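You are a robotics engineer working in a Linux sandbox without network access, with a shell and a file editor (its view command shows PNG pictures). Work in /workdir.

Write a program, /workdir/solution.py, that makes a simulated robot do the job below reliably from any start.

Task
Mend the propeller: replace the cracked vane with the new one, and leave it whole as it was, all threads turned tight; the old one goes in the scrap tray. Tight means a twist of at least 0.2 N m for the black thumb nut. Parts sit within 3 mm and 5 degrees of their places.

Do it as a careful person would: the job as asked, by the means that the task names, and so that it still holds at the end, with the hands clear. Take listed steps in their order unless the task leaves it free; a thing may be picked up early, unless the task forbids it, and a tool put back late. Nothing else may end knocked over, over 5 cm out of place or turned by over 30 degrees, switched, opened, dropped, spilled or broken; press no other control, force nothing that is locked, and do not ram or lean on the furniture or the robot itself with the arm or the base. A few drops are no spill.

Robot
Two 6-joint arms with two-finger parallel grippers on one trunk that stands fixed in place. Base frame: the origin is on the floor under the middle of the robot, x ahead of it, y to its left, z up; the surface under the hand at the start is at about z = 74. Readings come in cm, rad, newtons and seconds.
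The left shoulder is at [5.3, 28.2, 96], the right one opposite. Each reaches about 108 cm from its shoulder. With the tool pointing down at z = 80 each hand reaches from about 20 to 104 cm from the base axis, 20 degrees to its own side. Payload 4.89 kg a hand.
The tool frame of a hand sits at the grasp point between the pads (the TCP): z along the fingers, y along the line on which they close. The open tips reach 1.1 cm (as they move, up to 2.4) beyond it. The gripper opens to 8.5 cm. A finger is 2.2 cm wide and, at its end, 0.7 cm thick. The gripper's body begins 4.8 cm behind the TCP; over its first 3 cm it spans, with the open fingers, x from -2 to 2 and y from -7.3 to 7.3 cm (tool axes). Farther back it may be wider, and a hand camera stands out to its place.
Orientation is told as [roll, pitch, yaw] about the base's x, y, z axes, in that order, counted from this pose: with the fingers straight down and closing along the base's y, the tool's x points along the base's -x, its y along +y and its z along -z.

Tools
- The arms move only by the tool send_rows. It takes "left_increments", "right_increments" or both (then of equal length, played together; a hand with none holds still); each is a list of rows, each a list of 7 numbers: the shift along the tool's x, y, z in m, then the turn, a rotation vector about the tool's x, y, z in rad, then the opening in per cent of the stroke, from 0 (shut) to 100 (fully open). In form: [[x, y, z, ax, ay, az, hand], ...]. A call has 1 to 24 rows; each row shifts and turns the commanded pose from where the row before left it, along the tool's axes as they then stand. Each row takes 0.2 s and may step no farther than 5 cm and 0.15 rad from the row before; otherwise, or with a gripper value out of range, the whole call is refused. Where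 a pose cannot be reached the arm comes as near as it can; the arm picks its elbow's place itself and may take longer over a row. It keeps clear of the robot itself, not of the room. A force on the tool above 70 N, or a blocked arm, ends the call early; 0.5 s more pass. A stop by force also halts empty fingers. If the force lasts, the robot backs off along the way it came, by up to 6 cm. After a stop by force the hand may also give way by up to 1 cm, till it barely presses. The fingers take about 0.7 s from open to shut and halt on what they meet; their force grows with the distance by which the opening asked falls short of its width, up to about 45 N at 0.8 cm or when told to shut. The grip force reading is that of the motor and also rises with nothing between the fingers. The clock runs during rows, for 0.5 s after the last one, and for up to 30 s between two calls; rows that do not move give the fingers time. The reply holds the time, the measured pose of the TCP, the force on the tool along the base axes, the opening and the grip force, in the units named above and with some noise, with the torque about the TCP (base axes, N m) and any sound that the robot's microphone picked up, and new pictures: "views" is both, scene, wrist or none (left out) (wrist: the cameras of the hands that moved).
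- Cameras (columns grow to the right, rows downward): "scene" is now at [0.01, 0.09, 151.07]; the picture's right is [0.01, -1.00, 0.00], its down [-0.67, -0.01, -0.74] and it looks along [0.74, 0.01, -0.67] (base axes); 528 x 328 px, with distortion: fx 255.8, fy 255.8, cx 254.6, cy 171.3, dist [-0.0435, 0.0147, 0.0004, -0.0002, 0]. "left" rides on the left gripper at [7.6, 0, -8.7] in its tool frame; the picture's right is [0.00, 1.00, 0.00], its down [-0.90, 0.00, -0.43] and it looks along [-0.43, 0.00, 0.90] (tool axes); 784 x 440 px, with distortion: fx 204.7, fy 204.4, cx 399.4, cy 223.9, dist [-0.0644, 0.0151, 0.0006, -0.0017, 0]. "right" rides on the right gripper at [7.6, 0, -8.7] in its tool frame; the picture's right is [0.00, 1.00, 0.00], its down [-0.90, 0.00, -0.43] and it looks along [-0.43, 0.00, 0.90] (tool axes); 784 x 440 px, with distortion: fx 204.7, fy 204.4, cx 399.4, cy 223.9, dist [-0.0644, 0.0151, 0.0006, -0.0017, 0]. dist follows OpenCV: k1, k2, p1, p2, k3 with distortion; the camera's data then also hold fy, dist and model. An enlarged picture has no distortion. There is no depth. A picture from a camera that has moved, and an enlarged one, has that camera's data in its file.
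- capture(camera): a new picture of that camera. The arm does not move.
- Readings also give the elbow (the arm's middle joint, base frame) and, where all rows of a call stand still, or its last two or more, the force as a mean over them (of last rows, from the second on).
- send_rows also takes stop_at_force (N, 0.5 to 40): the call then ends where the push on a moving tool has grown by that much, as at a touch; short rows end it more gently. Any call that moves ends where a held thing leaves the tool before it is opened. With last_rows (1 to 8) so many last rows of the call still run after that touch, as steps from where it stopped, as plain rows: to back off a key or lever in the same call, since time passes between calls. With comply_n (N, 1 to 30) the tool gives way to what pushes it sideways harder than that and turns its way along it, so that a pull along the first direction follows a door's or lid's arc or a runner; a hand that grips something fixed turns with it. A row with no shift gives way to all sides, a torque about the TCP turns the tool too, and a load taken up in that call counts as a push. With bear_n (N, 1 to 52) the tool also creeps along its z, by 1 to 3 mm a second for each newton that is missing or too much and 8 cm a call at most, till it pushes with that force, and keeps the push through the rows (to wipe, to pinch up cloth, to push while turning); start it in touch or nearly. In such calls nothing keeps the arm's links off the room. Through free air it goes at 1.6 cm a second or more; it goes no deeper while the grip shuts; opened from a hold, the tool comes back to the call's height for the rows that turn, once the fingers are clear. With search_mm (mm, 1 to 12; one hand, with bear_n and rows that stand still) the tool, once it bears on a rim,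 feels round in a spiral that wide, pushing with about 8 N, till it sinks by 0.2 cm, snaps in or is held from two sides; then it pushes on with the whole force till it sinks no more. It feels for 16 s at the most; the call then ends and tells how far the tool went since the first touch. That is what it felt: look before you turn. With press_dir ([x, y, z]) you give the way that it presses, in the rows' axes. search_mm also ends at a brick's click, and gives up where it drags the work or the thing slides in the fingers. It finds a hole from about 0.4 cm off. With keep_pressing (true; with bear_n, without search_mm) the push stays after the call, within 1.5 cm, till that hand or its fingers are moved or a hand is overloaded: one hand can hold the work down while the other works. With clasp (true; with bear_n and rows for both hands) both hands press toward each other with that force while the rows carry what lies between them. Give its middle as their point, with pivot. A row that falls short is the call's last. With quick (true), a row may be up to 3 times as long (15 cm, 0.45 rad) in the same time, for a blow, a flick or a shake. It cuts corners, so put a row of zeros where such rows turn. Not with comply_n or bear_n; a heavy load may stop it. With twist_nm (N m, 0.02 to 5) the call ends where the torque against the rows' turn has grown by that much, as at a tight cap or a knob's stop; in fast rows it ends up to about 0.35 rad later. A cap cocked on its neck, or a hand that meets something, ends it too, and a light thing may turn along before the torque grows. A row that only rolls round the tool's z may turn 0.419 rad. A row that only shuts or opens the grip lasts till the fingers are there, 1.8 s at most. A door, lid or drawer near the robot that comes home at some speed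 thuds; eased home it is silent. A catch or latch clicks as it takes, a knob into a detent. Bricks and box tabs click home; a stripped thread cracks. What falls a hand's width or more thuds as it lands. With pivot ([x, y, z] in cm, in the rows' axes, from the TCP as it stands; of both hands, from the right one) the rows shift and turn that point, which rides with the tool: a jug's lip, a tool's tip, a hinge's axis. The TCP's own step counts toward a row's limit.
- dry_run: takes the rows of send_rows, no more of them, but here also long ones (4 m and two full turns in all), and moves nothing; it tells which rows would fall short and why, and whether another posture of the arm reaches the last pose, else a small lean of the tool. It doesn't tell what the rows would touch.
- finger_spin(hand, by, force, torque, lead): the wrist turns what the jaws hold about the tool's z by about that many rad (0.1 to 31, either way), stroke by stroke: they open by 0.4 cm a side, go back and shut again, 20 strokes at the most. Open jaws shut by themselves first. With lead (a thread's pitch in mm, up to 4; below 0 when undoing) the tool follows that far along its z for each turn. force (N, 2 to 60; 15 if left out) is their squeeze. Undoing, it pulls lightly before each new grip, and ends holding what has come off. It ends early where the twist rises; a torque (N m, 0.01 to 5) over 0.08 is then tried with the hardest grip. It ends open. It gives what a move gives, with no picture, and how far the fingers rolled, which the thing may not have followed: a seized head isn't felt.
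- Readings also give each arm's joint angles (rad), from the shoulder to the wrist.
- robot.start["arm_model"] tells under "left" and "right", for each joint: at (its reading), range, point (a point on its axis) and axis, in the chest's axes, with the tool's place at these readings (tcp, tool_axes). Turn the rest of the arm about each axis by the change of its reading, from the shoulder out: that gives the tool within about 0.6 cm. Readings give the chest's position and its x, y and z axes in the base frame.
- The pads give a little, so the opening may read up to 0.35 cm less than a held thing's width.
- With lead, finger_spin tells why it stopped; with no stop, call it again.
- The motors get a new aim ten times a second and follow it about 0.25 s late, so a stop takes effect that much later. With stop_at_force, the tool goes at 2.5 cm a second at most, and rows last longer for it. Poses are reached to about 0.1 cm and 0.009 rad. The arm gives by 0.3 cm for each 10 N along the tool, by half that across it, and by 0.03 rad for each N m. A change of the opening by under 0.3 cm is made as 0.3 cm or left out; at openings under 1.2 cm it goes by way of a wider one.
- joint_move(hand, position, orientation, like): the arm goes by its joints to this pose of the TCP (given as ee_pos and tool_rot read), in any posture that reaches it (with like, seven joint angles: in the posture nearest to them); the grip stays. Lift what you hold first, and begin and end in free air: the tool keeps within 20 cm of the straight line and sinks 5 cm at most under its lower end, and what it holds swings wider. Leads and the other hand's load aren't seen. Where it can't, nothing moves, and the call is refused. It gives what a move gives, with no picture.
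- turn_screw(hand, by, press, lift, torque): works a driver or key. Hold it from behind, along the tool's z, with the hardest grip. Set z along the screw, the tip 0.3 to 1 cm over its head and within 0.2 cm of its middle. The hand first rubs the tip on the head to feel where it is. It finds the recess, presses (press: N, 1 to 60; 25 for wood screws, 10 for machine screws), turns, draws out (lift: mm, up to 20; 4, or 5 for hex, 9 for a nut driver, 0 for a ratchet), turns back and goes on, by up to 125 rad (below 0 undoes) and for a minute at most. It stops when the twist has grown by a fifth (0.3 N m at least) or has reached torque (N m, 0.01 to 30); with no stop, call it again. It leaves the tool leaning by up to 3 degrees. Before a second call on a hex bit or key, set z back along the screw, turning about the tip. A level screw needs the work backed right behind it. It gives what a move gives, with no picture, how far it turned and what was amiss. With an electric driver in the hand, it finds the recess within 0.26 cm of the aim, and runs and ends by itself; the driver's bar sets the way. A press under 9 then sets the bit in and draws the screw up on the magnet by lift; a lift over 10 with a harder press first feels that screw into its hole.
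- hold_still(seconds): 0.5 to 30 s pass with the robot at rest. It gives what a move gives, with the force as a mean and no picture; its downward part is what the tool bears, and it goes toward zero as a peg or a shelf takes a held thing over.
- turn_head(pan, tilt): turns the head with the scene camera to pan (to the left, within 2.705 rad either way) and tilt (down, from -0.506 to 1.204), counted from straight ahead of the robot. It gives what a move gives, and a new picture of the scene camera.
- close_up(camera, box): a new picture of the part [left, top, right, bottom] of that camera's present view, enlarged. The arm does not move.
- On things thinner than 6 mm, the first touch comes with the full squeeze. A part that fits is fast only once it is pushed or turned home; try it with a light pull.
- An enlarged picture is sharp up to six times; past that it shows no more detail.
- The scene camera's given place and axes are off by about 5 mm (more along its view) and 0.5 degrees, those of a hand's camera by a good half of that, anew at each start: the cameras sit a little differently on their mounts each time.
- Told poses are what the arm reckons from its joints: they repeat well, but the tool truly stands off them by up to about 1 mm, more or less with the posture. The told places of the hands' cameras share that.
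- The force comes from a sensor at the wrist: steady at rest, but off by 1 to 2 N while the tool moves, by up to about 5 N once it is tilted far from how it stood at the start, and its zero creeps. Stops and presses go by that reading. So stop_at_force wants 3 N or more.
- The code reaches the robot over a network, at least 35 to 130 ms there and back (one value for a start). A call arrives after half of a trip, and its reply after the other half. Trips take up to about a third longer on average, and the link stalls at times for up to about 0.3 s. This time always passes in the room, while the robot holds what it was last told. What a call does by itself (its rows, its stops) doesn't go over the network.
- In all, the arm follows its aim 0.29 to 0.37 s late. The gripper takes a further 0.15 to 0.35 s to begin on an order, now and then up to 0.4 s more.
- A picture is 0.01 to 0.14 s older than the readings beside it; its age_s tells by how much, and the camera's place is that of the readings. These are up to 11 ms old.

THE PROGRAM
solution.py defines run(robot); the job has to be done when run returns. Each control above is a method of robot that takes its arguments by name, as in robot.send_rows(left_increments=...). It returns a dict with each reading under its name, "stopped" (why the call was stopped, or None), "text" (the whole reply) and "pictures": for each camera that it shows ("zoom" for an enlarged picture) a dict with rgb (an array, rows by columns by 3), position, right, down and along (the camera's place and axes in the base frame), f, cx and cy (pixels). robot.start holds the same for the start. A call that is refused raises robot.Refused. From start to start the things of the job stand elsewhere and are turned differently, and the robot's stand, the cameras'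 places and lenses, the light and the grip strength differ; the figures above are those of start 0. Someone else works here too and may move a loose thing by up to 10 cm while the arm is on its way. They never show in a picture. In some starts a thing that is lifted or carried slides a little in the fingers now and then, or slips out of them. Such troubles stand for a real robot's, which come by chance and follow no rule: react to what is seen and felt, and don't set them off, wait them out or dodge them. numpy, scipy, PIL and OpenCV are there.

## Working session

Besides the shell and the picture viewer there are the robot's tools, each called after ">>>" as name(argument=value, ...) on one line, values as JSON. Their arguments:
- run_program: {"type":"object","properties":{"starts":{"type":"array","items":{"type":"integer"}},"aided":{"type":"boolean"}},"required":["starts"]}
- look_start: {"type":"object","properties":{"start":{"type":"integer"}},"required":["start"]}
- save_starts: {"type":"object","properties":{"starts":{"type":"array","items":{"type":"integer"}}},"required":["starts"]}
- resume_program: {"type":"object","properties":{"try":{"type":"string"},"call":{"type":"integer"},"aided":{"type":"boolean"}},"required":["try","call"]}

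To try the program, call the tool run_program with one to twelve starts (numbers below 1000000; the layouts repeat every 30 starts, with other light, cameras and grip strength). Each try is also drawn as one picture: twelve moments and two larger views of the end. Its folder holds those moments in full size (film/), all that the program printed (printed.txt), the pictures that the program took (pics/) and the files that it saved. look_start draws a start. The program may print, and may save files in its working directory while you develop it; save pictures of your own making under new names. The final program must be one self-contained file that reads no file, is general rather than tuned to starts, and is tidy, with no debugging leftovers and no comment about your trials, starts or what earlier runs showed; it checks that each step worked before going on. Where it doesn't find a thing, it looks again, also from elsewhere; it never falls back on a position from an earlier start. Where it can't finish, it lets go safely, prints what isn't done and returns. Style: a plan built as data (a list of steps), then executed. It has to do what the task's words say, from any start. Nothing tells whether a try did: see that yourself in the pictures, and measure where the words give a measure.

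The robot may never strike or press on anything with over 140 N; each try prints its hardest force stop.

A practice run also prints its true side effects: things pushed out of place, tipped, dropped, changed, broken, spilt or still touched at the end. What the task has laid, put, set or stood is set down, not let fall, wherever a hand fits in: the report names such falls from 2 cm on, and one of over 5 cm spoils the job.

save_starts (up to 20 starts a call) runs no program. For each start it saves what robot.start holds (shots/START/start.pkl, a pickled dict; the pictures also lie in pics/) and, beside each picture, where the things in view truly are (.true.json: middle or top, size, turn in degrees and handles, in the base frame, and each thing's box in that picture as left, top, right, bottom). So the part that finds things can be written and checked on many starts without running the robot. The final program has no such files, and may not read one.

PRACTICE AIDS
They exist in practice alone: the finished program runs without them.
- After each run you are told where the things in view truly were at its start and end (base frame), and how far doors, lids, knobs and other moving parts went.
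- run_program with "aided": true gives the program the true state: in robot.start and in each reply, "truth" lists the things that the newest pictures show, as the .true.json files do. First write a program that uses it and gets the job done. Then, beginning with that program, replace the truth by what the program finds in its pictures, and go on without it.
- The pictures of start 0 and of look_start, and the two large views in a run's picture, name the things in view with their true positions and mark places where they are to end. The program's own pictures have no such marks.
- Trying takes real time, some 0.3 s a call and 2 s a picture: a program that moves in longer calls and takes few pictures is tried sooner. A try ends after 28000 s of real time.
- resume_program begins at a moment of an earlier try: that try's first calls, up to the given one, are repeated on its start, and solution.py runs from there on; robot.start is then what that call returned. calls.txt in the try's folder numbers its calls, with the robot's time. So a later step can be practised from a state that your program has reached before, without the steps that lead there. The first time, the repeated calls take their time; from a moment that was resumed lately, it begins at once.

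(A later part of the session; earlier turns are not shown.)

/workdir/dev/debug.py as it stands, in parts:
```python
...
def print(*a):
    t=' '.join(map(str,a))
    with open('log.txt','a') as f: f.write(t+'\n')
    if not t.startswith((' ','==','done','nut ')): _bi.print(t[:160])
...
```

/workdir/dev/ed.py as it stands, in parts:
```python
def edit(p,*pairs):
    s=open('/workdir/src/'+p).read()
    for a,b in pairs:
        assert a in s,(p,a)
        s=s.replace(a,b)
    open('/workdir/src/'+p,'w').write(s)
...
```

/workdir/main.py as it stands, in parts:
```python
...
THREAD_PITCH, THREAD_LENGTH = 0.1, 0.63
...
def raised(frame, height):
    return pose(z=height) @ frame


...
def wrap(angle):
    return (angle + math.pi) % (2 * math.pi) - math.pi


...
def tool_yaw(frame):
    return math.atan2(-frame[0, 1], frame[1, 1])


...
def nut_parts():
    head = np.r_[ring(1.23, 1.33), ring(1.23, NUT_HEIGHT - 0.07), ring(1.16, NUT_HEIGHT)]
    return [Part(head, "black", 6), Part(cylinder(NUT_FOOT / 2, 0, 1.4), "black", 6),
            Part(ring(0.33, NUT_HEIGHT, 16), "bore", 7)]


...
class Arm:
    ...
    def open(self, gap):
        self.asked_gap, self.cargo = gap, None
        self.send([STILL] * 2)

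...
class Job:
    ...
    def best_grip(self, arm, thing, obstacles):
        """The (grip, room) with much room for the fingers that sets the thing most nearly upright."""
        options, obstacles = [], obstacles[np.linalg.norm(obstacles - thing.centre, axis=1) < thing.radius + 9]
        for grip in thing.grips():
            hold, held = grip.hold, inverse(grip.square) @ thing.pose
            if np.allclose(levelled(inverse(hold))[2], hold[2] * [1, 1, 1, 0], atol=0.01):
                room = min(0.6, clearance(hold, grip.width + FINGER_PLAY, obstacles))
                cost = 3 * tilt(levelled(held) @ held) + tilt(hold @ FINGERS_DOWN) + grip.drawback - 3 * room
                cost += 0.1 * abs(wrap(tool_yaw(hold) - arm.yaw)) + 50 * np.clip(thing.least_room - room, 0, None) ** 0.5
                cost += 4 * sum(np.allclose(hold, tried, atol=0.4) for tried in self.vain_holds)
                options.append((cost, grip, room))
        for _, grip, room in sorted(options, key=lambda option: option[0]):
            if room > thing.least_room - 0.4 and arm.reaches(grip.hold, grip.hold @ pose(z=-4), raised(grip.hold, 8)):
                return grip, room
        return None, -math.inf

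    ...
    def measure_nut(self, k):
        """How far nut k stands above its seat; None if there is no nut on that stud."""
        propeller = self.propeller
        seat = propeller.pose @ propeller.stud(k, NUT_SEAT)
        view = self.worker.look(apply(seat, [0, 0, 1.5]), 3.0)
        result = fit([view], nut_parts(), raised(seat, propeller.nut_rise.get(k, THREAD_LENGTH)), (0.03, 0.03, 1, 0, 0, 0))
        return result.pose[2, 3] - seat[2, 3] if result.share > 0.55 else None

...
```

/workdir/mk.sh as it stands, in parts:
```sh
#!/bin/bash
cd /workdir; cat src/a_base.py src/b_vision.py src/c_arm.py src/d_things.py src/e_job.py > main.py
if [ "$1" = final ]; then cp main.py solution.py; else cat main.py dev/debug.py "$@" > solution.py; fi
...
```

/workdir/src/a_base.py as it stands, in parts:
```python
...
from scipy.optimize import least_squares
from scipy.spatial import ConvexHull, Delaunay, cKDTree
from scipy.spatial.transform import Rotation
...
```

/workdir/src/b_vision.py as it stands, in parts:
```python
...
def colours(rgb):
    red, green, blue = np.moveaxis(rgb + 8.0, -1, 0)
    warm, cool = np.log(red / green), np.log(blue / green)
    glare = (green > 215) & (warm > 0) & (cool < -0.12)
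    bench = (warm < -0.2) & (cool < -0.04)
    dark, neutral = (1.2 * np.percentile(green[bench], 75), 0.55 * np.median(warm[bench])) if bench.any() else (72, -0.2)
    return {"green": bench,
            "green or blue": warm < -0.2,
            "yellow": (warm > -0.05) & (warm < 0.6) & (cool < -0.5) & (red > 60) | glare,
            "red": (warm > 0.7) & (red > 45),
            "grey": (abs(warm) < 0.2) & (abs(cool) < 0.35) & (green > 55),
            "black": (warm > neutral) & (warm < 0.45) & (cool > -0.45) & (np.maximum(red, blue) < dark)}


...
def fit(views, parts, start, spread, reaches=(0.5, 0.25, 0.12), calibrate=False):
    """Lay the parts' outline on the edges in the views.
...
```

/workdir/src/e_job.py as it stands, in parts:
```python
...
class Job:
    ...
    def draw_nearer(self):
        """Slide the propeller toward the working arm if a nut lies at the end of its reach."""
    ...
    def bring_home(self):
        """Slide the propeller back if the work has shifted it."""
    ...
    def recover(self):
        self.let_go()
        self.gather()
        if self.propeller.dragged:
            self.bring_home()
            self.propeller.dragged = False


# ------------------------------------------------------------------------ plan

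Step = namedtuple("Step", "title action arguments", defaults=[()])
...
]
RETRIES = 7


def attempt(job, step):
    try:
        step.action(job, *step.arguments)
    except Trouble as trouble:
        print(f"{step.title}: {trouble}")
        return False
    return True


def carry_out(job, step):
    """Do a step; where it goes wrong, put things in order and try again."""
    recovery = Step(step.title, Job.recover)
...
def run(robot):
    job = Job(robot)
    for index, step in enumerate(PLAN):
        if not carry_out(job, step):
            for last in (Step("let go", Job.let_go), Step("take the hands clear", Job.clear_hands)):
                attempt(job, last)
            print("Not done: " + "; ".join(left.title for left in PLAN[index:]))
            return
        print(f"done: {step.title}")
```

```bash
cd /workdir && cat > /tmp/e.py <<'EOF'
exec(open('dev/ed.py').read())
edit('a_base.py',("from scipy.spatial import ConvexHull, Delaunay, cKDTree","from scipy.spatial import ConvexHull, Delaunay, QhullError, cKDTree"))
edit('e_job.py',
("""            self.bring_home()
            self.propeller.dragged = False
""","""            self.bring_home()
            self.propeller.dragged = False
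        if self.worker is not None and self.worker.correction is not None:
            self.draw_nearer()
"""),
("""RETRIES = 7
""","""GIVING_UP = [Step("let go", Job.let_go), Step("take the hands clear", Job.clear_hands)]
RETRIES = 7
"""),
("""        print(f"{step.title}: {trouble}")
        return False
    return True
""","""        print(f"{step.title}: {trouble}")
    except (ValueError, StopIteration, QhullError, cv2.error) as error:
        print(f"{step.title}: a measurement made no sense ({error!r})")
    else:
        return True
    return False
"""),
("""            for last in (Step("let go", Job.let_go), Step("take the hands clear", Job.clear_hands)):
""","""            for last in GIVING_UP:
"""))
EOF
python /tmp/e.py && ./mk.sh && python -c "
from scipy.spatial import QhullError; import scipy, numpy; print(scipy.__version__, numpy.__version__)"; awk 'length>120{print FILENAME": "FNR": "length}' src/*.py; ls runs | tail -3
```

```text
src/b_vision.py: 91: 121
src/e_job.py: 336: 121
src/e_job.py: 559: 123
027_start23
027_start24
027_start25
```

```bash
cd /workdir && cat > /tmp/e.py <<'EOF'
exec(open('dev/ed.py').read())
edit('b_vision.py',("""    dark, neutral = (1.2 * np.percentile(green[bench], 75), 0.55 * np.median(warm[bench])) if bench.any() else (72, -0.2)
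""","""    dark, neutral = 72, -0.2
    if bench.any():
        dark, neutral = 1.2 * np.percentile(green[bench], 75), 0.55 * np.median(warm[bench])
"""))
edit('e_job.py',
("""                cost += 0.1 * abs(wrap(tool_yaw(hold) - arm.yaw)) + 50 * np.clip(thing.least_room - room, 0, None) ** 0.5
""","""                cost += 0.1 * abs(wrap(tool_yaw(hold) - arm.yaw)) + 50 * max(0.0, thing.least_room - room) ** 0.5
"""),
("""        result = fit([view], nut_parts(), raised(seat, propeller.nut_rise.get(k, THREAD_LENGTH)), (0.03, 0.03, 1, 0, 0, 0))
""","""        expected = raised(seat, propeller.nut_rise.get(k, THREAD_LENGTH))
        result = fit([view], nut_parts(), expected, (0.03, 0.03, 1, 0, 0, 0))
"""))
EOF
python /tmp/e.py; ./mk.sh; python -c "
from scipy.spatial import QhullError; import scipy, numpy; print(scipy.__version__, numpy.__version__)"; python -m pyflakes --version; awk 'length>120{print FILENAME": "FNR": "length}' src/*.py
python - <<'EOF'
import re,ast
s=open('/workdir/main.py').read()
t=ast.parse(s)
names=set()
for n in ast.walk(t):
    if isinstance(n,(ast.FunctionDef,ast.ClassDef)): names.add(n.name)
    if isinstance(n,ast.Name) and isinstance(n.ctx,ast.Store): names.add(n.id)
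    if isinstance(n,ast.Attribute) and isinstance(n.ctx,ast.Store): names.add(n.attr)
    if isinstance(n,ast.alias): names.add((n.asname or n.name))
print([n for n in names if len(re.findall(r'\b'+re.escape(n)+r'\b',s))<2])
EOF
```

```text
1.16.1 2.3.5
[]
python3.13: No module named pyflakes
```

>>> run_program(starts=[41,42,43,44,46,48,49,50,56,57,58,59])

```text
start 41: the program ran to its end; ended at 345 s after 146 calls; force stops 0; side effects: none; picture: runs/028_start41/film.png
truly, at the start (base frame, cm): propeller hub middle [78.5, 5.7, 76.3], turned -47.0 degrees; vane middle [84.5, -0.8, 75.5], turned -47.0 degrees; vane middle [87.1, 7.6, 75.5], turned 12.0 degrees; vane middle [81.2, 14.1, 75.5], turned 73.0 degrees; vane middle [72.6, 12.2, 75.5], turned 132.0 degrees; vane middle [69.9, 3.8, 75.5], turned -167.0 degrees; vane middle [81.3, -40.5, 75.4], turned 0.0 degrees; clamp plate middle [78.5, 5.7, 77.2], turned -47.0 degrees; black thumb nut middle [82.2, 4.6, 78.0], turned -47.0 degrees; black thumb nut middle [77.7, 9.4, 78.0], turned -47.0 degrees; black thumb nut middle [75.7, 3.1, 78.0], turned -47.0 degrees; cracked vane middle [75.9, -2.7, 75.5], turned -107.0 degrees; scrap tray top [83.8, 33.9, 74.4], turned -92.0 degrees; scrap tray middle [83.8, 33.9, 75.7], turned -92.0 degrees
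truly, at the end (base frame, cm): propeller hub middle [78.3, 5.9, 76.3], turned -45.0 degrees; vane middle [84.6, -0.3, 75.4], turned -45.0 degrees; vane middle [86.9, 8.2, 75.4], turned 14.0 degrees; vane middle [80.6, 14.5, 75.4], turned 75.0 degrees; vane middle [72.0, 12.2, 75.4], turned 135.0 degrees; vane middle [69.8, 3.7, 75.4], turned -165.0 degrees; vane middle [81.3, -40.5, 75.4], turned 0.0 degrees; clamp plate middle [78.3, 6.0, 77.3], turned -45.0 degrees; black thumb nut middle [93.1, 21.5, 75.1], turned 133.0 degrees; black thumb nut middle [68.0, 27.0, 75.1], turned 134.0 degrees; black thumb nut middle [68.0, -22.5, 75.1], turned 104.0 degrees; cracked vane middle [76.0, -2.6, 75.4], turned -105.0 degrees; scrap tray top [83.8, 33.9, 74.4], turned -92.0 degrees; scrap tray middle [83.8, 33.9, 75.7], turned -92.0 degrees
take off nut 3: nothing was felt under the thumb nut
take off nut 3: the right arm did not get to [66.  3. 85.]
take off nut 3: the right arm did not get to [66.  3. 85.]
take off nut 3: the right arm did not get to [66.  3. 85.]
take off nut 3: the right arm did not get to [66.  3. 85.]
take off nut 3: the right arm did not get to [66.  3. 85.]
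take off nut 3: the right arm did not get to [66.  3. 85.]
take off nut 3: the right arm did not get to [66.  3. 85.]
take the hands clear: the right arm did not get to [66.  3. 86.]
Not done: take off nut 3; release the propeller; take off the clamp plate; put the cracked vane in the scrap tray; fit the new vane; put the clamp plate back; p

start 42: the program ran to its end; ended at 336 s after 141 calls; force stops 0; side effects: none; picture: runs/028_start42/film.png
truly, at the start (base frame, cm): propeller hub middle [84.2, 5.2, 76.3], turned -59.0 degrees; vane middle [88.8, -2.4, 75.5], turned -59.0 degrees; vane middle [93.0, 5.3, 75.5], turned 1.0 degrees; vane middle [88.5, 12.9, 75.5], turned 61.0 degrees; vane middle [79.7, 12.7, 75.5], turned 121.0 degrees; vane middle [75.4, 5.1, 75.5], turned -179.0 degrees; vane middle [86.3, -35.5, 75.4], turned 0.0 degrees; clamp plate middle [84.2, 5.2, 77.2], turned -59.0 degrees; black thumb nut middle [87.6, 3.3, 78.0], turned -59.0 degrees; black thumb nut middle [84.2, 9.0, 78.0], turned -59.0 degrees; black thumb nut middle [81.0, 3.2, 78.0], turned -59.0 degrees; cracked vane middle [80.0, -2.5, 75.5], turned -119.0 degrees; scrap tray top [83.2, 38.7, 74.4], turned -90.0 degrees; scrap tray middle [83.2, 38.7, 75.7], turned -90.0 degrees
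truly, at the end (base frame, cm): propeller hub middle [84.6, 5.4, 76.3], turned -56.0 degrees; vane middle [89.6, -1.9, 75.4], turned -56.0 degrees; vane middle [93.4, 6.1, 75.4], turned 4.0 degrees; vane middle [88.5, 13.4, 75.4], turned 64.0 degrees; vane middle [79.6, 12.7, 75.4], turned 124.0 degrees; vane middle [75.8, 4.8, 75.4], turned -176.0 degrees; vane middle [86.3, -35.5, 75.4], turned 0.0 degrees; clamp plate middle [84.6, 5.5, 77.3], turned -56.0 degrees; black thumb nut middle [94.0, 26.5, 75.1], turned 124.0 degrees; black thumb nut middle [80.6, 26.5, 75.1], turned 120.0 degrees; black thumb nut middle [72.1, -18.0, 75.1], turned 94.0 degrees; cracked vane middle [80.8, -2.5, 75.4], turned -116.0 degrees; scrap tray top [83.2, 38.7, 74.4], turned -90.0 degrees; scrap tray middle [83.2, 38.7, 75.7], turned -90.0 degrees; propeller leaflet middle [116.5, 0.8, 87.3], turned -88.0 degrees
take off nut 3: the left arm did not get to [ 72. -18.  79.]
setting down: the left arm did not get to [ 72. -18.  79.]
take off nut 3: the right arm did not get to [71.  5. 85.]
take off nut 3: the right arm did not get to [71.  5. 85.]
take off nut 3: the right arm did not get to [71.  5. 85.]
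take off nut 3: the right arm did not get to [71.  5. 85.]
take off nut 3: the right arm did not get to [71.  5. 85.]
take off nut 3: the right arm did not get to [71.  5. 85.]
take off nut 3: the right arm did not get to [71.  5. 85.]
take the hands clear: the right arm did not get to [71.  5. 86.]
Not done: take off nut 3; release the propeller; take off the clamp plate; put the cracked vane in the scrap tray; fit the new vane; put the clamp plate back; p

start 43: the program ran to its end; ended at 986 s after 487 calls; force stops 0; side effects: none; picture: runs/028_start43/film.png
truly, at the start (base frame, cm): propeller hub middle [91.0, -17.1, 76.3], turned -88.0 degrees; vane middle [91.3, -25.8, 75.5], turned -88.0 degrees; vane middle [98.8, -21.2, 75.5], turned -28.0 degrees; vane middle [98.5, -12.4, 75.5], turned 32.0 degrees; vane middle [90.7, -8.3, 75.5], turned 92.0 degrees; vane middle [83.3, -12.9, 75.5], turned 152.0 degrees; vane middle [86.3, -50.5, 75.4], turned 0.0 degrees; clamp plate middle [91.0, -17.1, 77.2], turned -88.0 degrees; black thumb nut middle [93.0, -20.3, 78.0], turned -88.0 degrees; black thumb nut middle [92.8, -13.7, 78.0], turned -88.0 degrees; black thumb nut middle [87.2, -17.2, 78.0], turned -88.0 degrees; cracked vane middle [83.5, -21.7, 75.5], turned -148.0 degrees; scrap tray top [85.3, 18.5, 74.4], turned -58.0 degrees; scrap tray middle [85.3, 18.5, 75.7], turned -58.0 degrees
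truly, at the end (base frame, cm): propeller hub middle [88.5, -17.9, 76.3], turned -95.0 degrees; vane middle [87.7, -26.6, 75.5], turned -95.0 degrees; vane middle [95.8, -22.9, 75.5], turned -34.0 degrees; vane middle [96.5, -14.1, 75.5], turned 25.0 degrees; vane middle [89.2, -9.1, 75.5], turned 85.0 degrees; vane middle [81.2, -13.0, 75.5], turned 148.0 degrees; vane middle [80.5, -21.6, 75.5], turned -155.0 degrees; clamp plate middle [88.5, -17.9, 77.2], turned -95.0 degrees; black thumb nut middle [90.2, -21.3, 78.0], turned 7.0 degrees; black thumb nut middle [90.7, -14.7, 78.0], turned -21.0 degrees; black thumb nut middle [84.7, -17.6, 78.0], turned 12.0 degrees; cracked vane middle [84.6, 18.6, 75.1], turned 33.0 degrees; scrap tray top [85.3, 18.5, 74.4], turned -58.0 degrees

start 44: the program ran to its end; ended at 352 s after 151 calls; force stops 0; side effects: none; picture: runs/028_start44/film.png
truly, at the start (base frame, cm): propeller hub middle [80.1, 12.6, 76.3], turned -48.0 degrees; vane middle [86.0, 6.1, 75.5], turned -48.0 degrees; vane middle [88.7, 14.5, 75.5], turned 12.0 degrees; vane middle [82.8, 21.0, 75.5], turned 72.0 degrees; vane middle [74.2, 19.1, 75.5], turned 132.0 degrees; vane middle [71.5, 10.7, 75.5], turned -168.0 degrees; vane middle [81.3, -35.5, 75.4], turned 0.0 degrees; clamp plate middle [80.1, 12.6, 77.2], turned -48.0 degrees; black thumb nut middle [83.7, 11.4, 78.0], turned -48.0 degrees; black thumb nut middle [79.3, 16.3, 78.0], turned -48.0 degrees; black thumb nut middle [77.3, 10.0, 78.0], turned -48.0 degrees; cracked vane middle [77.4, 4.2, 75.5], turned -108.0 degrees; scrap tray top [75.9, 39.0, 74.4], turned -106.0 degrees; scrap tray middle [75.9, 39.0, 75.7], turned -106.0 degrees
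truly, at the end (base frame, cm): propeller hub middle [80.2, 12.9, 76.3], turned -44.0 degrees; vane middle [86.5, 6.7, 75.4], turned -44.0 degrees; vane middle [88.7, 15.2, 75.4], turned 15.0 degrees; vane middle [82.4, 21.4, 75.4], turned 75.0 degrees; vane middle [73.8, 19.0, 75.4], turned 136.0 degrees; vane middle [71.7, 10.5, 75.4], turned -165.0 degrees; vane middle [81.3, -35.5, 75.4], turned 0.0 degrees; clamp plate middle [80.2, 12.9, 77.3], turned -45.0 degrees; black thumb nut middle [94.6, 30.0, 75.1], turned 133.0 degrees; black thumb nut middle [94.6, 39.5, 75.1], turned 138.0 degrees; black thumb nut middle [77.1, -12.5, 75.1], turned 108.0 degrees; cracked vane middle [78.0, 4.3, 75.4], turned -104.0 degrees; scrap tray top [75.9, 39.0, 74.4], turned -106.0 degrees; scrap tray middle [75.9, 39.0, 75.7], turned -106.0 degrees
release the propeller: the right arm did not get to [67. 10. 85.]
release the propeller: the right arm did not get to [67. 10. 85.]
release the propeller: the right arm did not get to [67. 10. 85.]
release the propeller: the right arm did not get to [67. 10. 85.]
release the propeller: the right arm did not get to [67. 10. 85.]
release the propeller: the right arm did not get to [67. 10. 85.]
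release the propeller: the right arm did not get to [67. 10. 85.]
release the propeller: the right arm did not get to [67. 10. 85.]
take the hands clear: the right arm did not get to [67. 10. 86.]
Not done: release the propeller; take off the clamp plate; put the cracked vane in the scrap tray; fit the new vane; put the clamp plate back; put nut 1 on its

start 46: the program ran to its end; ended at 919 s after 460 calls; force stops 0; side effects: none; picture: runs/028_start46/film.png
truly, at the start (base frame, cm): propeller hub middle [83.8, 4.6, 76.3], turned -33.0 degrees; vane middle [91.2, -0.3, 75.5], turned -33.0 degrees; vane middle [91.7, 8.5, 75.5], turned 27.0 degrees; vane middle [84.3, 13.3, 75.5], turned 87.0 degrees; vane middle [76.4, 9.4, 75.5], turned 147.0 degrees; vane middle [75.9, 0.6, 75.5], turned -153.0 degrees; vane middle [81.3, -30.5, 75.4], turned 0.0 degrees; clamp plate middle [83.8, 4.5, 77.2], turned -33.0 degrees; black thumb nut middle [87.6, 4.3, 78.0], turned -33.0 degrees; black thumb nut middle [82.1, 8.0, 78.0], turned -33.0 degrees; black thumb nut middle [81.7, 1.4, 78.0], turned -33.0 degrees; cracked vane middle [83.3, -4.2, 75.5], turned -93.0 degrees; scrap tray top [78.4, 37.2, 74.4], turned -65.0 degrees; scrap tray middle [78.4, 37.2, 75.7], turned -65.0 degrees
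truly, at the end (base frame, cm): propeller hub middle [84.1, 4.5, 76.3], turned -36.0 degrees; vane middle [91.1, -0.7, 75.5], turned -36.0 degrees; vane middle [92.2, 8.0, 75.5], turned 24.0 degrees; vane middle [85.1, 13.2, 75.5], turned 84.0 degrees; vane middle [77.0, 9.7, 75.5], turned 144.0 degrees; vane middle [76.1, 0.7, 75.5], turned -154.0 degrees; vane middle [83.1, -4.3, 75.5], turned -97.0 degrees; clamp plate middle [84.1, 4.5, 77.2], turned -36.0 degrees; black thumb nut middle [81.8, 1.4, 78.0], turned 69.0 degrees; black thumb nut middle [87.9, 4.0, 78.0], turned 71.0 degrees; black thumb nut middle [82.6, 7.9, 78.0], turned 74.0 degrees; cracked vane middle [77.8, 37.6, 75.1], turned 26.0 degrees; scrap tray top [78.4, 37.2, 74.4], turned -65.0 degrees; scrap tray middle [78.4, 37.2, 75.7], turned -65.0 degrees

start 48: the program ran to its end; ended at 950 s after 455 calls; force stops 0; side effects: none; picture: runs/028_start48/film.png
truly, at the start (base frame, cm): propeller hub middle [81.1, 0.9, 76.3], turned -63.0 degrees; vane middle [85.1, -7.0, 75.5], turned -63.0 degrees; vane middle [89.9, 0.4, 75.5], turned -3.0 degrees; vane middle [85.9, 8.2, 75.5], turned 57.0 degrees; vane middle [77.1, 8.7, 75.5], turned 117.0 degrees; vane middle [72.3, 1.4, 75.5], turned 177.0 degrees; vane middle [81.3, -40.5, 75.4], turned 0.0 degrees; clamp plate middle [81.1, 0.9, 77.2], turned -63.0 degrees; black thumb nut middle [84.3, -1.2, 78.0], turned -63.0 degrees; black thumb nut middle [81.3, 4.7, 78.0], turned -63.0 degrees; black thumb nut middle [77.7, -0.8, 78.0], turned -63.0 degrees; cracked vane middle [76.3, -6.5, 75.5], turned -123.0 degrees; scrap tray top [82.0, 30.6, 74.4], turned -55.0 degrees; scrap tray middle [82.0,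 30.6, 75.7], turned -55.0 degrees
truly, at the end (base frame, cm): propeller hub middle [80.4, 0.3, 76.3], turned -72.0 degrees; vane middle [83.1, -8.1, 75.5], turned -71.0 degrees; vane middle [89.0, -1.6, 75.5], turned -12.0 degrees; vane middle [86.3, 6.8, 75.5], turned 48.0 degrees; vane middle [77.7, 8.6, 75.5], turned 108.0 degrees; vane middle [71.7, 1.9, 75.5], turned 171.0 degrees; vane middle [74.5, -6.3, 75.5], turned -132.0 degrees; clamp plate middle [80.3, 0.3, 77.2], turned -72.0 degrees; black thumb nut middle [83.2, -2.3, 78.0], turned 35.0 degrees; black thumb nut middle [76.8, -0.9, 78.0], turned 27.0 degrees; black thumb nut middle [81.2, 4.0, 78.0], turned 43.0 degrees; cracked vane middle [82.6, 30.5, 75.1], turned -143.0 degrees; scrap tray top [82.0, 30.6, 74.4], turned -55.0 degrees; scrap tray middle [82.0, 30.6, 75.7], turned -55.0 degrees

start 49: the program ran to its end; ended at 957 s after 470 calls; force stops 0; side effects: none; picture: runs/028_start49/film.png
truly, at the start (base frame, cm): propeller hub middle [77.3, 7.1, 76.3], turned -148.0 degrees; vane middle [69.8, 2.4, 75.5], turned -148.0 degrees; vane middle [77.6, -1.7, 75.5], turned -88.0 degrees; vane middle [85.1, 3.0, 75.5], turned -28.0 degrees; vane middle [84.7, 11.8, 75.5], turned 32.0 degrees; vane middle [76.9, 15.9, 75.5], turned 92.0 degrees; vane middle [81.3, -40.5, 75.4], turned 0.0 degrees; clamp plate middle [77.3, 7.1, 77.2], turned -148.0 degrees; black thumb nut middle [75.5, 3.7, 78.0], turned -148.0 degrees; black thumb nut middle [81.1, 7.2, 78.0], turned -148.0 degrees; black thumb nut middle [75.3, 10.3, 78.0], turned -148.0 degrees; cracked vane middle [69.5, 11.2, 75.5], turned 152.0 degrees; scrap tray top [75.3, 34.9, 74.4], turned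 -63.0 degrees; scrap tray middle [75.3, 34.9, 75.7], turned -63.0 degrees
truly, at the end (base frame, cm): propeller hub middle [77.7, 7.1, 76.3], turned -149.0 degrees; vane middle [70.2, 2.4, 75.5], turned -147.0 degrees; vane middle [77.7, -1.7, 75.5], turned -90.0 degrees; vane middle [85.3, 2.7, 75.5], turned -30.0 degrees; vane middle [85.3, 11.5, 75.5], turned 30.0 degrees; vane middle [77.6, 15.9, 75.5], turned 90.0 degrees; vane middle [70.0, 11.4, 75.5], turned 150.0 degrees; clamp plate middle [77.6, 7.1, 77.2], turned -149.0 degrees; black thumb nut middle [75.8, 3.7, 78.0], turned -46.0 degrees; black thumb nut middle [75.7, 10.3, 78.0], turned -46.0 degrees; black thumb nut middle [81.5, 7.1, 78.0], turned -56.0 degrees; cracked vane middle [74.7, 35.1, 75.1], turned 29.0 degrees; scrap tray top [75.3, 34.9, 74.4], turned -63.0 degrees; scrap tray middle [75.3, 34.9, 75.7], turned -63.0 degrees

start 50: the program ran to its end; ended at 1097 s after 516 calls; force stops 0; side effects: none; picture: runs/028_start50/film.png
truly, at the start (base frame, cm): propeller hub middle [79.9, 0.7, 76.3], turned -137.0 degrees; vane middle [73.4, -5.3, 75.5], turned -137.0 degrees; vane middle [81.8, -7.9, 75.5], turned -77.0 degrees; vane middle [88.3, -1.9, 75.5], turned -17.0 degrees; vane middle [86.3, 6.6, 75.5], turned 43.0 degrees; vane middle [77.9, 9.2, 75.5], turned 103.0 degrees; vane middle [81.3, -40.5, 75.4], turned 0.0 degrees; clamp plate middle [79.9, 0.7, 77.2], turned -137.0 degrees; black thumb nut middle [78.7, -3.0, 78.0], turned -137.0 degrees; black thumb nut middle [83.6, 1.5, 78.0], turned -137.0 degrees; black thumb nut middle [77.3, 3.4, 78.0], turned -137.0 degrees; cracked vane middle [71.5, 3.3, 75.5], turned 163.0 degrees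; scrap tray top [76.6, 33.3, 74.4], turned -97.0 degrees; scrap tray middle [76.6, 33.3, 75.7], turned -97.0 degrees
truly, at the end (base frame, cm): propeller hub middle [80.3, -0.3, 76.3], turned -144.0 degrees; vane middle [73.3, -5.5, 75.5], turned -142.0 degrees; vane middle [81.1, -9.0, 75.5], turned -84.0 degrees; vane middle [88.3, -3.9, 75.5], turned -24.0 degrees; vane middle [87.5, 4.9, 75.5], turned 36.0 degrees; vane middle [79.5, 8.5, 75.5], turned 96.0 degrees; vane middle [72.3, 3.4, 75.5], turned 156.0 degrees; clamp plate middle [80.3, -0.3, 77.2], turned -144.0 degrees; black thumb nut middle [84.1, 0.1, 78.0], turned -38.0 degrees; black thumb nut middle [78.8, -3.7, 78.0], turned -42.0 degrees; black thumb nut middle [78.1, 2.8, 78.0], turned -30.0 degrees; cracked vane middle [76.2, 33.7, 75.1], turned -4.0 degrees; scrap tray top [76.6, 33.3, 74.4], turned -97.0 degrees; scrap tray middle [76.6, 33.3, 75.7], turned -97.0 degrees
put the cracked vane in the scrap tray: there is no free place on the bench
setting down: there is no free place on the bench

start 56: the program ran to its end; ended at 170 s after 89 calls; force stops 0; side effects: none; picture: runs/028_start56/film.png
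truly, at the start (base frame, cm): propeller hub middle [82.4, -5.4, 76.3], turned -104.0 degrees; vane middle [80.3, -13.9, 75.5], turned -104.0 degrees; vane middle [88.7, -11.5, 75.5], turned -44.0 degrees; vane middle [90.8, -3.0, 75.5], turned 16.0 degrees; vane middle [84.5, 3.1, 75.5], turned 76.0 degrees; vane middle [76.0, 0.7, 75.5], turned 136.0 degrees; vane middle [81.3, -40.5, 75.4], turned 0.0 degrees; clamp plate middle [82.3, -5.4, 77.2], turned -104.0 degrees; black thumb nut middle [83.4, -9.0, 78.0], turned -104.0 degrees; black thumb nut middle [85.0, -2.7, 78.0], turned -104.0 degrees; black thumb nut middle [78.7, -4.5, 78.0], turned -104.0 degrees; cracked vane middle [73.9, -7.8, 75.5], turned -164.0 degrees; scrap tray top [80.6, 24.7, 74.4], turned -121.0 degrees; scrap tray middle [80.6, 24.7, 75.7], turned -121.0 degrees
truly, at the end (base frame, cm): propeller hub middle [82.4, -5.4, 76.3], turned -104.0 degrees; vane middle [80.3, -13.9, 75.5], turned -104.0 degrees; vane middle [88.7, -11.5, 75.5], turned -44.0 degrees; vane middle [90.8, -3.0, 75.5], turned 16.0 degrees; vane middle [84.5, 3.1, 75.5], turned 76.0 degrees; vane middle [76.0, 0.7, 75.5], turned 136.0 degrees; vane middle [81.3, -40.5, 75.4], turned 0.0 degrees; clamp plate middle [82.3, -5.4, 77.2], turned -104.0 degrees; black thumb nut middle [83.4, -9.0, 78.0], turned -104.0 degrees; black thumb nut middle [85.0, -2.7, 78.0], turned -104.0 degrees; black thumb nut middle [78.7, -4.5, 78.0], turned -104.0 degrees; cracked vane middle [73.9, -7.8, 75.5], turned -164.0 degrees; scrap tray top [80.6, 24.7, 74.4], turned -121.0 degrees; scrap tray middle [80.6, 24.7, 75.7], turned -121.0 degrees
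check the helping hand's camera: the views of the left camera do not agree
check the helping hand's camera: the views of the left camera do not agree
check the helping hand's camera: the views of the left camera do not agree
check the helping hand's camera: the views of the left camera do not agree
check the helping hand's camera: the views of the left camera do not agree
check the helping hand's camera: the views of the left camera do not agree
check the helping hand's camera: the views of the left camera do not agree
check the helping hand's camera: the views of the left camera do not agree
Not done: check the helping hand's camera; check the working hand's camera; bring the nuts within reach; take off nut 1; take off nut 2; take off nut 3; release

start 57: the program ran to its end; ended at 1009 s after 479 calls; force stops 0; side effects: none; picture: runs/028_start57/film.png
truly, at the start (base frame, cm): propeller hub middle [85.5, 5.0, 76.3], turned -60.0 degrees; vane middle [89.8, -2.6, 75.5], turned -60.0 degrees; vane middle [94.3, 4.9, 75.5], turned -1.0 degrees; vane middle [89.9, 12.6, 75.5], turned 60.0 degrees; vane middle [81.2, 12.7, 75.5], turned 120.0 degrees; vane middle [76.7, 5.1, 75.5], turned 180.0 degrees; vane middle [81.3, -40.5, 75.4], turned 0.0 degrees; clamp plate middle [85.5, 5.0, 77.2], turned -60.0 degrees; black thumb nut middle [88.8, 3.1, 78.0], turned -60.0 degrees; black thumb nut middle [85.5, 8.8, 78.0], turned -60.0 degrees; black thumb nut middle [82.2, 3.1, 78.0], turned -60.0 degrees; cracked vane middle [81.0, -2.6, 75.5], turned -120.0 degrees; scrap tray top [75.5, 35.9, 74.4], turned -60.0 degrees; scrap tray middle [75.5, 35.9, 75.7], turned -60.0 degrees
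truly, at the end (base frame, cm): propeller hub middle [83.7, 5.0, 76.3], turned -67.0 degrees; vane middle [87.1, -3.0, 75.5], turned -67.0 degrees; vane middle [92.4, 4.0, 75.5], turned -7.0 degrees; vane middle [89.1, 12.0, 75.5], turned 52.0 degrees; vane middle [80.3, 13.2, 75.5], turned 113.0 degrees; vane middle [75.0, 5.9, 75.5], turned 175.0 degrees; vane middle [78.4, -1.9, 75.5], turned -127.0 degrees; clamp plate middle [83.8, 5.1, 77.2], turned -67.0 degrees; black thumb nut middle [80.2, 3.6, 78.0], turned 33.0 degrees; black thumb nut middle [86.8, 2.8, 78.0], turned 37.0 degrees; black thumb nut middle [84.2, 8.8, 78.0], turned 47.0 degrees; cracked vane middle [75.8, 36.4, 75.1], turned -150.0 degrees; scrap tray top [75.5, 35.9, 74.4], turned -60.0 degrees; scrap tray middle [75.5, 35.9, 75.7], turned -60.0 degrees
put the cracked vane in the scrap tray: the cracked vane is not seen in the tray

start 58: the program ran to its end; ended at 974 s after 469 calls; force stops 0; side effects: none; picture: runs/028_start58/film.png
truly, at the start (base frame, cm): propeller hub middle [87.1, -22.0, 76.3], turned -74.0 degrees; vane middle [89.6, -30.5, 75.5], turned -74.0 degrees; vane middle [95.6, -24.1, 75.5], turned -14.0 degrees; vane middle [93.2, -15.7, 75.5], turned 46.0 degrees; vane middle [84.7, -13.6, 75.5], turned 106.0 degrees; vane middle [78.6, -19.9, 75.5], turned 166.0 degrees; vane middle [86.3, -50.5, 75.4], turned 0.0 degrees; clamp plate middle [87.1, -22.0, 77.2], turned -74.0 degrees; black thumb nut middle [89.8, -24.6, 78.0], turned -74.0 degrees; black thumb nut middle [88.0, -18.3, 78.0], turned -74.0 degrees; black thumb nut middle [83.5, -23.1, 78.0], turned -74.0 degrees; cracked vane middle [81.0, -28.4, 75.5], turned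 -134.0 degrees; scrap tray top [96.5, 21.3, 74.4], turned -53.0 degrees
truly, at the end (base frame, cm): propeller hub middle [87.0, -22.0, 76.3], turned -77.0 degrees; vane middle [88.9, -30.6, 75.5], turned -77.0 degrees; vane middle [95.4, -24.6, 75.5], turned -17.0 degrees; vane middle [93.4, -16.0, 75.5], turned 43.0 degrees; vane middle [84.8, -13.5, 75.5], turned 105.0 degrees; vane middle [78.5, -19.4, 75.5], turned 163.0 degrees; vane middle [80.4, -28.0, 75.5], turned -138.0 degrees; clamp plate middle [86.9, -22.1, 77.2], turned -77.0 degrees; black thumb nut middle [88.1, -18.4, 78.0], turned 33.0 degrees; black thumb nut middle [89.6, -24.8, 78.0], turned 21.0 degrees; black thumb nut middle [83.3, -22.8, 78.0], turned 30.0 degrees; cracked vane middle [97.3, 21.1, 75.1], turned -142.0 degrees; scrap tray top [96.5, 21.3, 74.4], turned -53.0 degrees

start 59: the program ran to its end; ended at 1075 s after 501 calls; force stops 0; side effects: none; picture: runs/028_start59/film.png
truly, at the start (base frame, cm): propeller hub middle [83.8, -23.2, 76.3], turned -87.0 degrees; vane middle [84.3, -32.0, 75.5], turned -87.0 degrees; vane middle [91.6, -27.2, 75.5], turned -27.0 degrees; vane middle [91.2, -18.4, 75.5], turned 33.0 degrees; vane middle [83.4, -14.4, 75.5], turned 93.0 degrees; vane middle [76.0, -19.2, 75.5], turned 153.0 degrees; vane middle [81.3, -45.5, 75.4], turned 0.0 degrees; clamp plate middle [83.8, -23.2, 77.2], turned -87.0 degrees; black thumb nut middle [85.9, -26.4, 78.0], turned -87.0 degrees; black thumb nut middle [85.5, -19.8, 78.0], turned -87.0 degrees; black thumb nut middle [80.0, -23.4, 78.0], turned -87.0 degrees; cracked vane middle [76.4, -28.0, 75.5], turned -147.0 degrees; scrap tray top [76.4, 9.1, 74.4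], turned -65.0 degrees; scrap tray middle [76.4, 9.1, 75.7], turned -65.0 degrees
truly, at the end (base frame, cm): propeller hub middle [83.0, -23.9, 76.3], turned -94.0 degrees; vane middle [82.4, -32.7, 75.5], turned -93.0 degrees; vane middle [90.3, -28.8, 75.5], turned -33.0 degrees; vane middle [90.9, -20.0, 75.5], turned 27.0 degrees; vane middle [83.6, -15.1, 75.5], turned 86.0 degrees; vane middle [75.6, -19.1, 75.5], turned 148.0 degrees; vane middle [75.0, -27.9, 75.5], turned -153.0 degrees; clamp plate middle [82.9, -23.9, 77.2], turned -95.0 degrees; black thumb nut middle [84.6, -27.3, 78.0], turned 6.0 degrees; black thumb nut middle [85.1, -20.8, 78.0], turned 7.0 degrees; black thumb nut middle [79.2, -23.6, 78.0], turned 13.0 degrees; cracked vane middle [76.7, 9.7, 75.1], turned -130.0 degrees; scrap tray top [76.4, 9.1, 74.4], turned -65.0 degrees
put nut 1 on its stud: the fingers shut to 0.0 cm instead of 2.4
```

```bash
cd /workdir; for s in 41 42 44; do echo "--- $s"; grep -n "== step 7" -A60 runs/028_start$s/log.txt | grep -v "roll \|settle" | cut -c1-220 | head -24; done; echo; grep -v "settle" runs/028_start56/log.txt | cut -c1-220 | head -30
```

```text
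--- 41
60:== step 7 take off nut 3  (call 104, t 244, cpu 12)
61-    #107 t253 fit refine:propeller [78.44, 5.8, 74.0, -106.4, 0.0, 0.0] sh 0.96 n 388
62-    #108 t253 fit measure_nut: [75.72, 3.17, 76.97, -136.4, 0.0, 0.0] sh 0.98 n 66
65-      load -0.54
73-      load 0.22
74-take off nut 3: nothing was felt under the thumb nut
75-      #135 t333 STOP stopped in row 11 (left hand): the force on the tool changed by as much as was asked [68.02, -22.5, 77.84] F[0.6, -0.6, 0.9]
76-      #139 right hand out of reach, approached as far as the arm can: row 5 (row 5: the arm would meet the other arm; short by 0.5 cm and 0.0 rad)
77-take off nut 3: the right arm did not get to [66.  3. 85.]
78-      #140 right hand out of reach, approached as far as the arm can: row 1 (row 1: the arm would meet the other arm; short by 1.0 cm and 0.0 rad)
79-take off nut 3: the right arm did not get to [66.  3. 85.]
80-      #141 right hand out of reach, approached as far as the arm can: row 1 (row 1: the arm would meet the other arm; short by 1.0 cm and 0.0 rad)
81-take off nut 3: the right arm did not get to [66.  3. 85.]
82-      #142 right hand out of reach, approached as far as the arm can: row 1 (row 1: the arm would meet the other arm; short by 1.0 cm and 0.0 rad)
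83-take off nut 3: the right arm did not get to [66.  3. 85.]
84-      #143 right hand out of reach, approached as far as the arm can: row 1 (row 1: the arm would meet the other arm; short by 1.0 cm and 0.0 rad)
85-take off nut 3: the right arm did not get to [66.  3. 85.]
86-      #144 right hand out of reach, approached as far as the arm can: row 1 (row 1: the arm would meet the other arm; short by 1.0 cm and 0.0 rad)
87-take off nut 3: the right arm did not get to [66.  3. 85.]
88-      #145 right hand out of reach, approached as far as the arm can: row 1 (row 1: the arm would meet the other arm; short by 1.0 cm and 0.0 rad)
89-take off nut 3: the right arm did not get to [66.  3. 85.]
90-      #146 right hand out of reach, approached as far as the arm can: row 1 (row 1: the arm would meet the other arm; short by 0.9 cm and 0.0 rad)
91-take the hands clear: the right arm did not get to [66.  3. 86.]
92-Not done: take off nut 3; release the propeller; take off the clamp plate; put the cracked vane in the scrap tray; fit the new vane; put the clamp plate back; put nut 1 on its stud; run nut 1 down; put nut 2 on its st
--- 42
60:== step 7 take off nut 3  (call 100, t 240, cpu 13)
61-    #103 t249 fit refine:propeller [84.6, 5.42, 74.0, -115.9, 0.0, 0.0] sh 0.97 n 415
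62-    #104 t249 fit measure_nut: [81.47, 3.29, 76.94, -145.9, 0.0, 0.0] sh 0.97 n 67
65-      load 0.22
73-      load 0.76
74-      #126 left hand out of reach, approached as far as the arm can: row 3 (row 3: the arm would meet the other arm; short by 0.4 cm and 0.0 rad)
75-      #127 left hand out of reach, approached as far as the arm can: row 1 (row 1: the arm would meet the other arm; short by 0.6 cm and 0.0 rad)
76-take off nut 3: the left arm did not get to [ 72. -18.  79.]
77-      #129 left hand out of reach, approached as far as the arm can: row 1 (row 1: the arm would meet the other arm; short by 1.4 cm and 0.0 rad)
78-      #130 left hand out of reach, approached as far as the arm can: row 1 (row 1: the arm would meet the other arm; short by 0.7 cm and 0.0 rad)
79-setting down: the left arm did not get to [ 72. -18.  79.]
80-      #134 right hand out of reach, approached as far as the arm can: row 3 (row 3: the arm would meet the other arm; short by 0.5 cm and 0.0 rad)
81-take off nut 3: the right arm did not get to [71.  5. 85.]
82-      #135 right hand out of reach, approached as far as the arm can: row 1 (row 1: the arm would meet the other arm; short by 0.9 cm and 0.0 rad)
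83-take off nut 3: the right arm did not get to [71.  5. 85.]
84-      #136 right hand out of reach, approached as far as the arm can: row 1 (row 1: the arm would meet the other arm; short by 0.9 cm and 0.0 rad)
85-take off nut 3: the right arm did not get to [71.  5. 85.]
86-      #137 right hand out of reach, approached as far as the arm can: row 1 (row 1: the arm would meet the other arm; short by 0.9 cm and 0.0 rad)
87-take off nut 3: the right arm did not get to [71.  5. 85.]
88-      #138 right hand out of reach, approached as far as the arm can: row 1 (row 1: the arm would meet the other arm; short by 0.9 cm and 0.0 rad)
89-take off nut 3: the right arm did not get to [71.  5. 85.]
90-      #139 right hand out of reach, approached as far as the arm can: row 1 (row 1: the arm would meet the other arm; short by 0.9 cm and 0.0 rad)
91-take off nut 3: the right arm did not get to [71.  5. 85.]
92-      #140 right hand out of reach, approached as far as the arm can: row 1 (row 1: the arm would meet the other arm; short by 0.9 cm and 0.0 rad)
--- 44
60:== step 7 take off nut 3  (call 102, t 246, cpu 12)
61-    #105 t255 fit refine:propeller [80.21, 12.8, 74.0, -105.0, 0.0, 0.0] sh 0.97 n 398
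62-    #106 t255 fit measure_nut: [77.53, 10.11, 76.93, -135.0, 0.0, 0.0] sh 0.99 n 68
65-      load -0.12
73-      load 0.05
74-      #129 t328 STOP stopped in row 13 (left hand): the force on the tool changed by as much as was asked [77.1, -12.54, 77.81] F[0.4, 0.5, 1.0]
75-    #133 t333 fit refine:thumb nut [77.08, -12.51, 74.0, 134.4, 0.0, 0.0] sh 1.00 n 69
76-done: take off nut 3
77-== step 8 release the propeller  (call 133, t 333, cpu 13)
78-      #134 right hand out of reach, approached as far as the arm can: row 9 (row 9: the arm would meet the other arm; short by 0.7 cm and 0.0 rad)
79-      #135 right hand out of reach, approached as far as the arm can: row 1 (row 1: the arm would meet the other arm; short by 0.8 cm and 0.0 rad)
80-release the propeller: the right arm did not get to [67. 10. 85.]
81-      #136 right hand out of reach, approached as far as the arm can: row 1 (row 1: the arm would meet the other arm; short by 0.8 cm and 0.0 rad)
82-      #137 right hand out of reach, approached as far as the arm can: row 1 (row 1: the arm would meet the other arm; short by 0.8 cm and 0.0 rad)
83-release the propeller: the right arm did not get to [67. 10. 85.]
84-      #138 right hand out of reach, approached as far as the arm can: row 1 (row 1: the arm would meet the other arm; short by 0.8 cm and 0.0 rad)
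85-      #139 right hand out of reach, approached as far as the arm can: row 1 (row 1: the arm would meet the other arm; short by 0.8 cm and 0.0 rad)
86-release the propeller: the right arm did not get to [67. 10. 85.]
87-      #140 right hand out of reach, approached as far as the arm can: row 1 (row 1: the arm would meet the other arm; short by 0.8 cm and 0.0 rad)
88-      #141 right hand out of reach, approached as far as the arm can: row 1 (row 1: the arm would meet the other arm; short by 0.8 cm and 0.0 rad)
89-release the propeller: the right arm did not get to [67. 10. 85.]
90-      #142 right hand out of reach, approached as far as the arm can: row 1 (row 1: the arm would meet the other arm; short by 0.8 cm and 0.0 rad)
91-      #143 right hand out of reach, approached as far as the arm can: row 1 (row 1: the arm would meet the other arm; short by 0.8 cm and 0.0 rad)
92-release the propeller: the right arm did not get to [67. 10. 85.]

== step 0 find the propeller, the new vane and the tray  (call 0, t 0, cpu 0)
    #4 match propeller 0.67 [82.33, -5.67, 74.0, 16.0]
    #4 match scrap tray 0.79 [80.5, 24.0, 74.0, 150.0]
    #4 match new vane 0.71 [75.67, -41.33, 74.0, 6.0]
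    #4 t5 fit refine:scrap tray [79.48, 23.64, 74.0, 148.4, 0.0, 0.0] sh 0.81 n 70
    #4 t5 fit refine:new vane [75.07, -40.24, 74.93, 0.1, 0.0, 0.0] sh 0.98 n 65
done: find the propeller, the new vane and the tray
== step 1 find the cracked vane  (call 4, t 5, cpu 5)
    #7 t15 fit study_propeller: [82.47, -5.19, 74.0, 15.9, 0.0, 0.0] sh 0.96 n 705
    #7 t15 fit study_propeller: [82.47, -5.2, 74.0, 15.9, 0.0, 0.0] sh 0.71 n 697
    cracks [0.0, 0.0, 0.0, 0.0329, 0.0, 0.0]
done: find the cracked vane
== step 2 check the helping hand's camera  (call 14, t 17, cpu 6)
    #17 t26 fit refine:propeller [82.08, -4.73, 74.0, -163.7, 0.0, 0.0] sh 0.95 n 541
    #23 t35 fit calibrate: [82.14, -5.01, 74.0, -163.8, 0.0, 0.0] sh 0.44 n 1635 corr [0.0859, 0.0305, -0.0097, -0.0088, 0.0063, 0.0026]
check the helping hand's camera: the views of the left camera do not agree
    #26 t44 fit refine:propeller [82.08, -4.73, 74.0, -163.7, 0.0, 0.0] sh 0.95 n 537
    #32 t53 fit calibrate: [82.16, -5.0, 74.0, -163.8, 0.0, 0.0] sh 0.44 n 1641 corr [0.0712, 0.0326, -0.0012, -0.0091, 0.0059, 0.0026]
check the helping hand's camera: the views of the left camera do not agree
    #35 t63 fit refine:propeller [82.09, -4.72, 74.0, -163.7, 0.0, 0.0] sh 0.95 n 537
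    #41 t71 fit calibrate: [82.15, -5.03, 74.0, -163.9, 0.0, 0.0] sh 0.44 n 1637 corr [0.096, 0.0691, -0.0033, -0.0077, 0.0059, 0.0052]
check the helping hand's camera: the views of the left camera do not agree
    #44 t81 fit refine:propeller [82.08, -4.76, 74.0, -163.7, 0.0, 0.0] sh 0.96 n 538
    #50 t90 fit calibrate: [82.15, -5.0, 74.0, -163.8, 0.0, 0.0] sh 0.44 n 1633 corr [0.0901, 0.0291, 0.0106, -0.0088, 0.0058, 0.0024]
check the helping hand's camera: the views of the left camera do not agree
    #53 t98 fit refine:propeller [82.12, -4.73, 74.0, -163.7, 0.0, 0.0] sh 0.95 n 537
    #59 t107 fit calibrate: [82.16, -4.99, 74.0, -163.7, 0.0, 0.0] sh 0.44 n 1637 corr [0.0625, 0.0312, -0.0157, -0.0096, 0.007, 0.0011]
check the helping hand's camera: the views of the left camera do not agree
    #62 t116 fit refine:propeller [82.09, -4.73, 74.0, -163.7, 0.0, 0.0] sh 0.95 n 539
    #68 t125 fit calibrate: [82.14, -5.01, 74.0, -163.7, 0.0, 0.0] sh 0.44 n 1632 corr [0.0636, 0.0326, -0.0174, -0.0092, 0.0064, 0.002]
```

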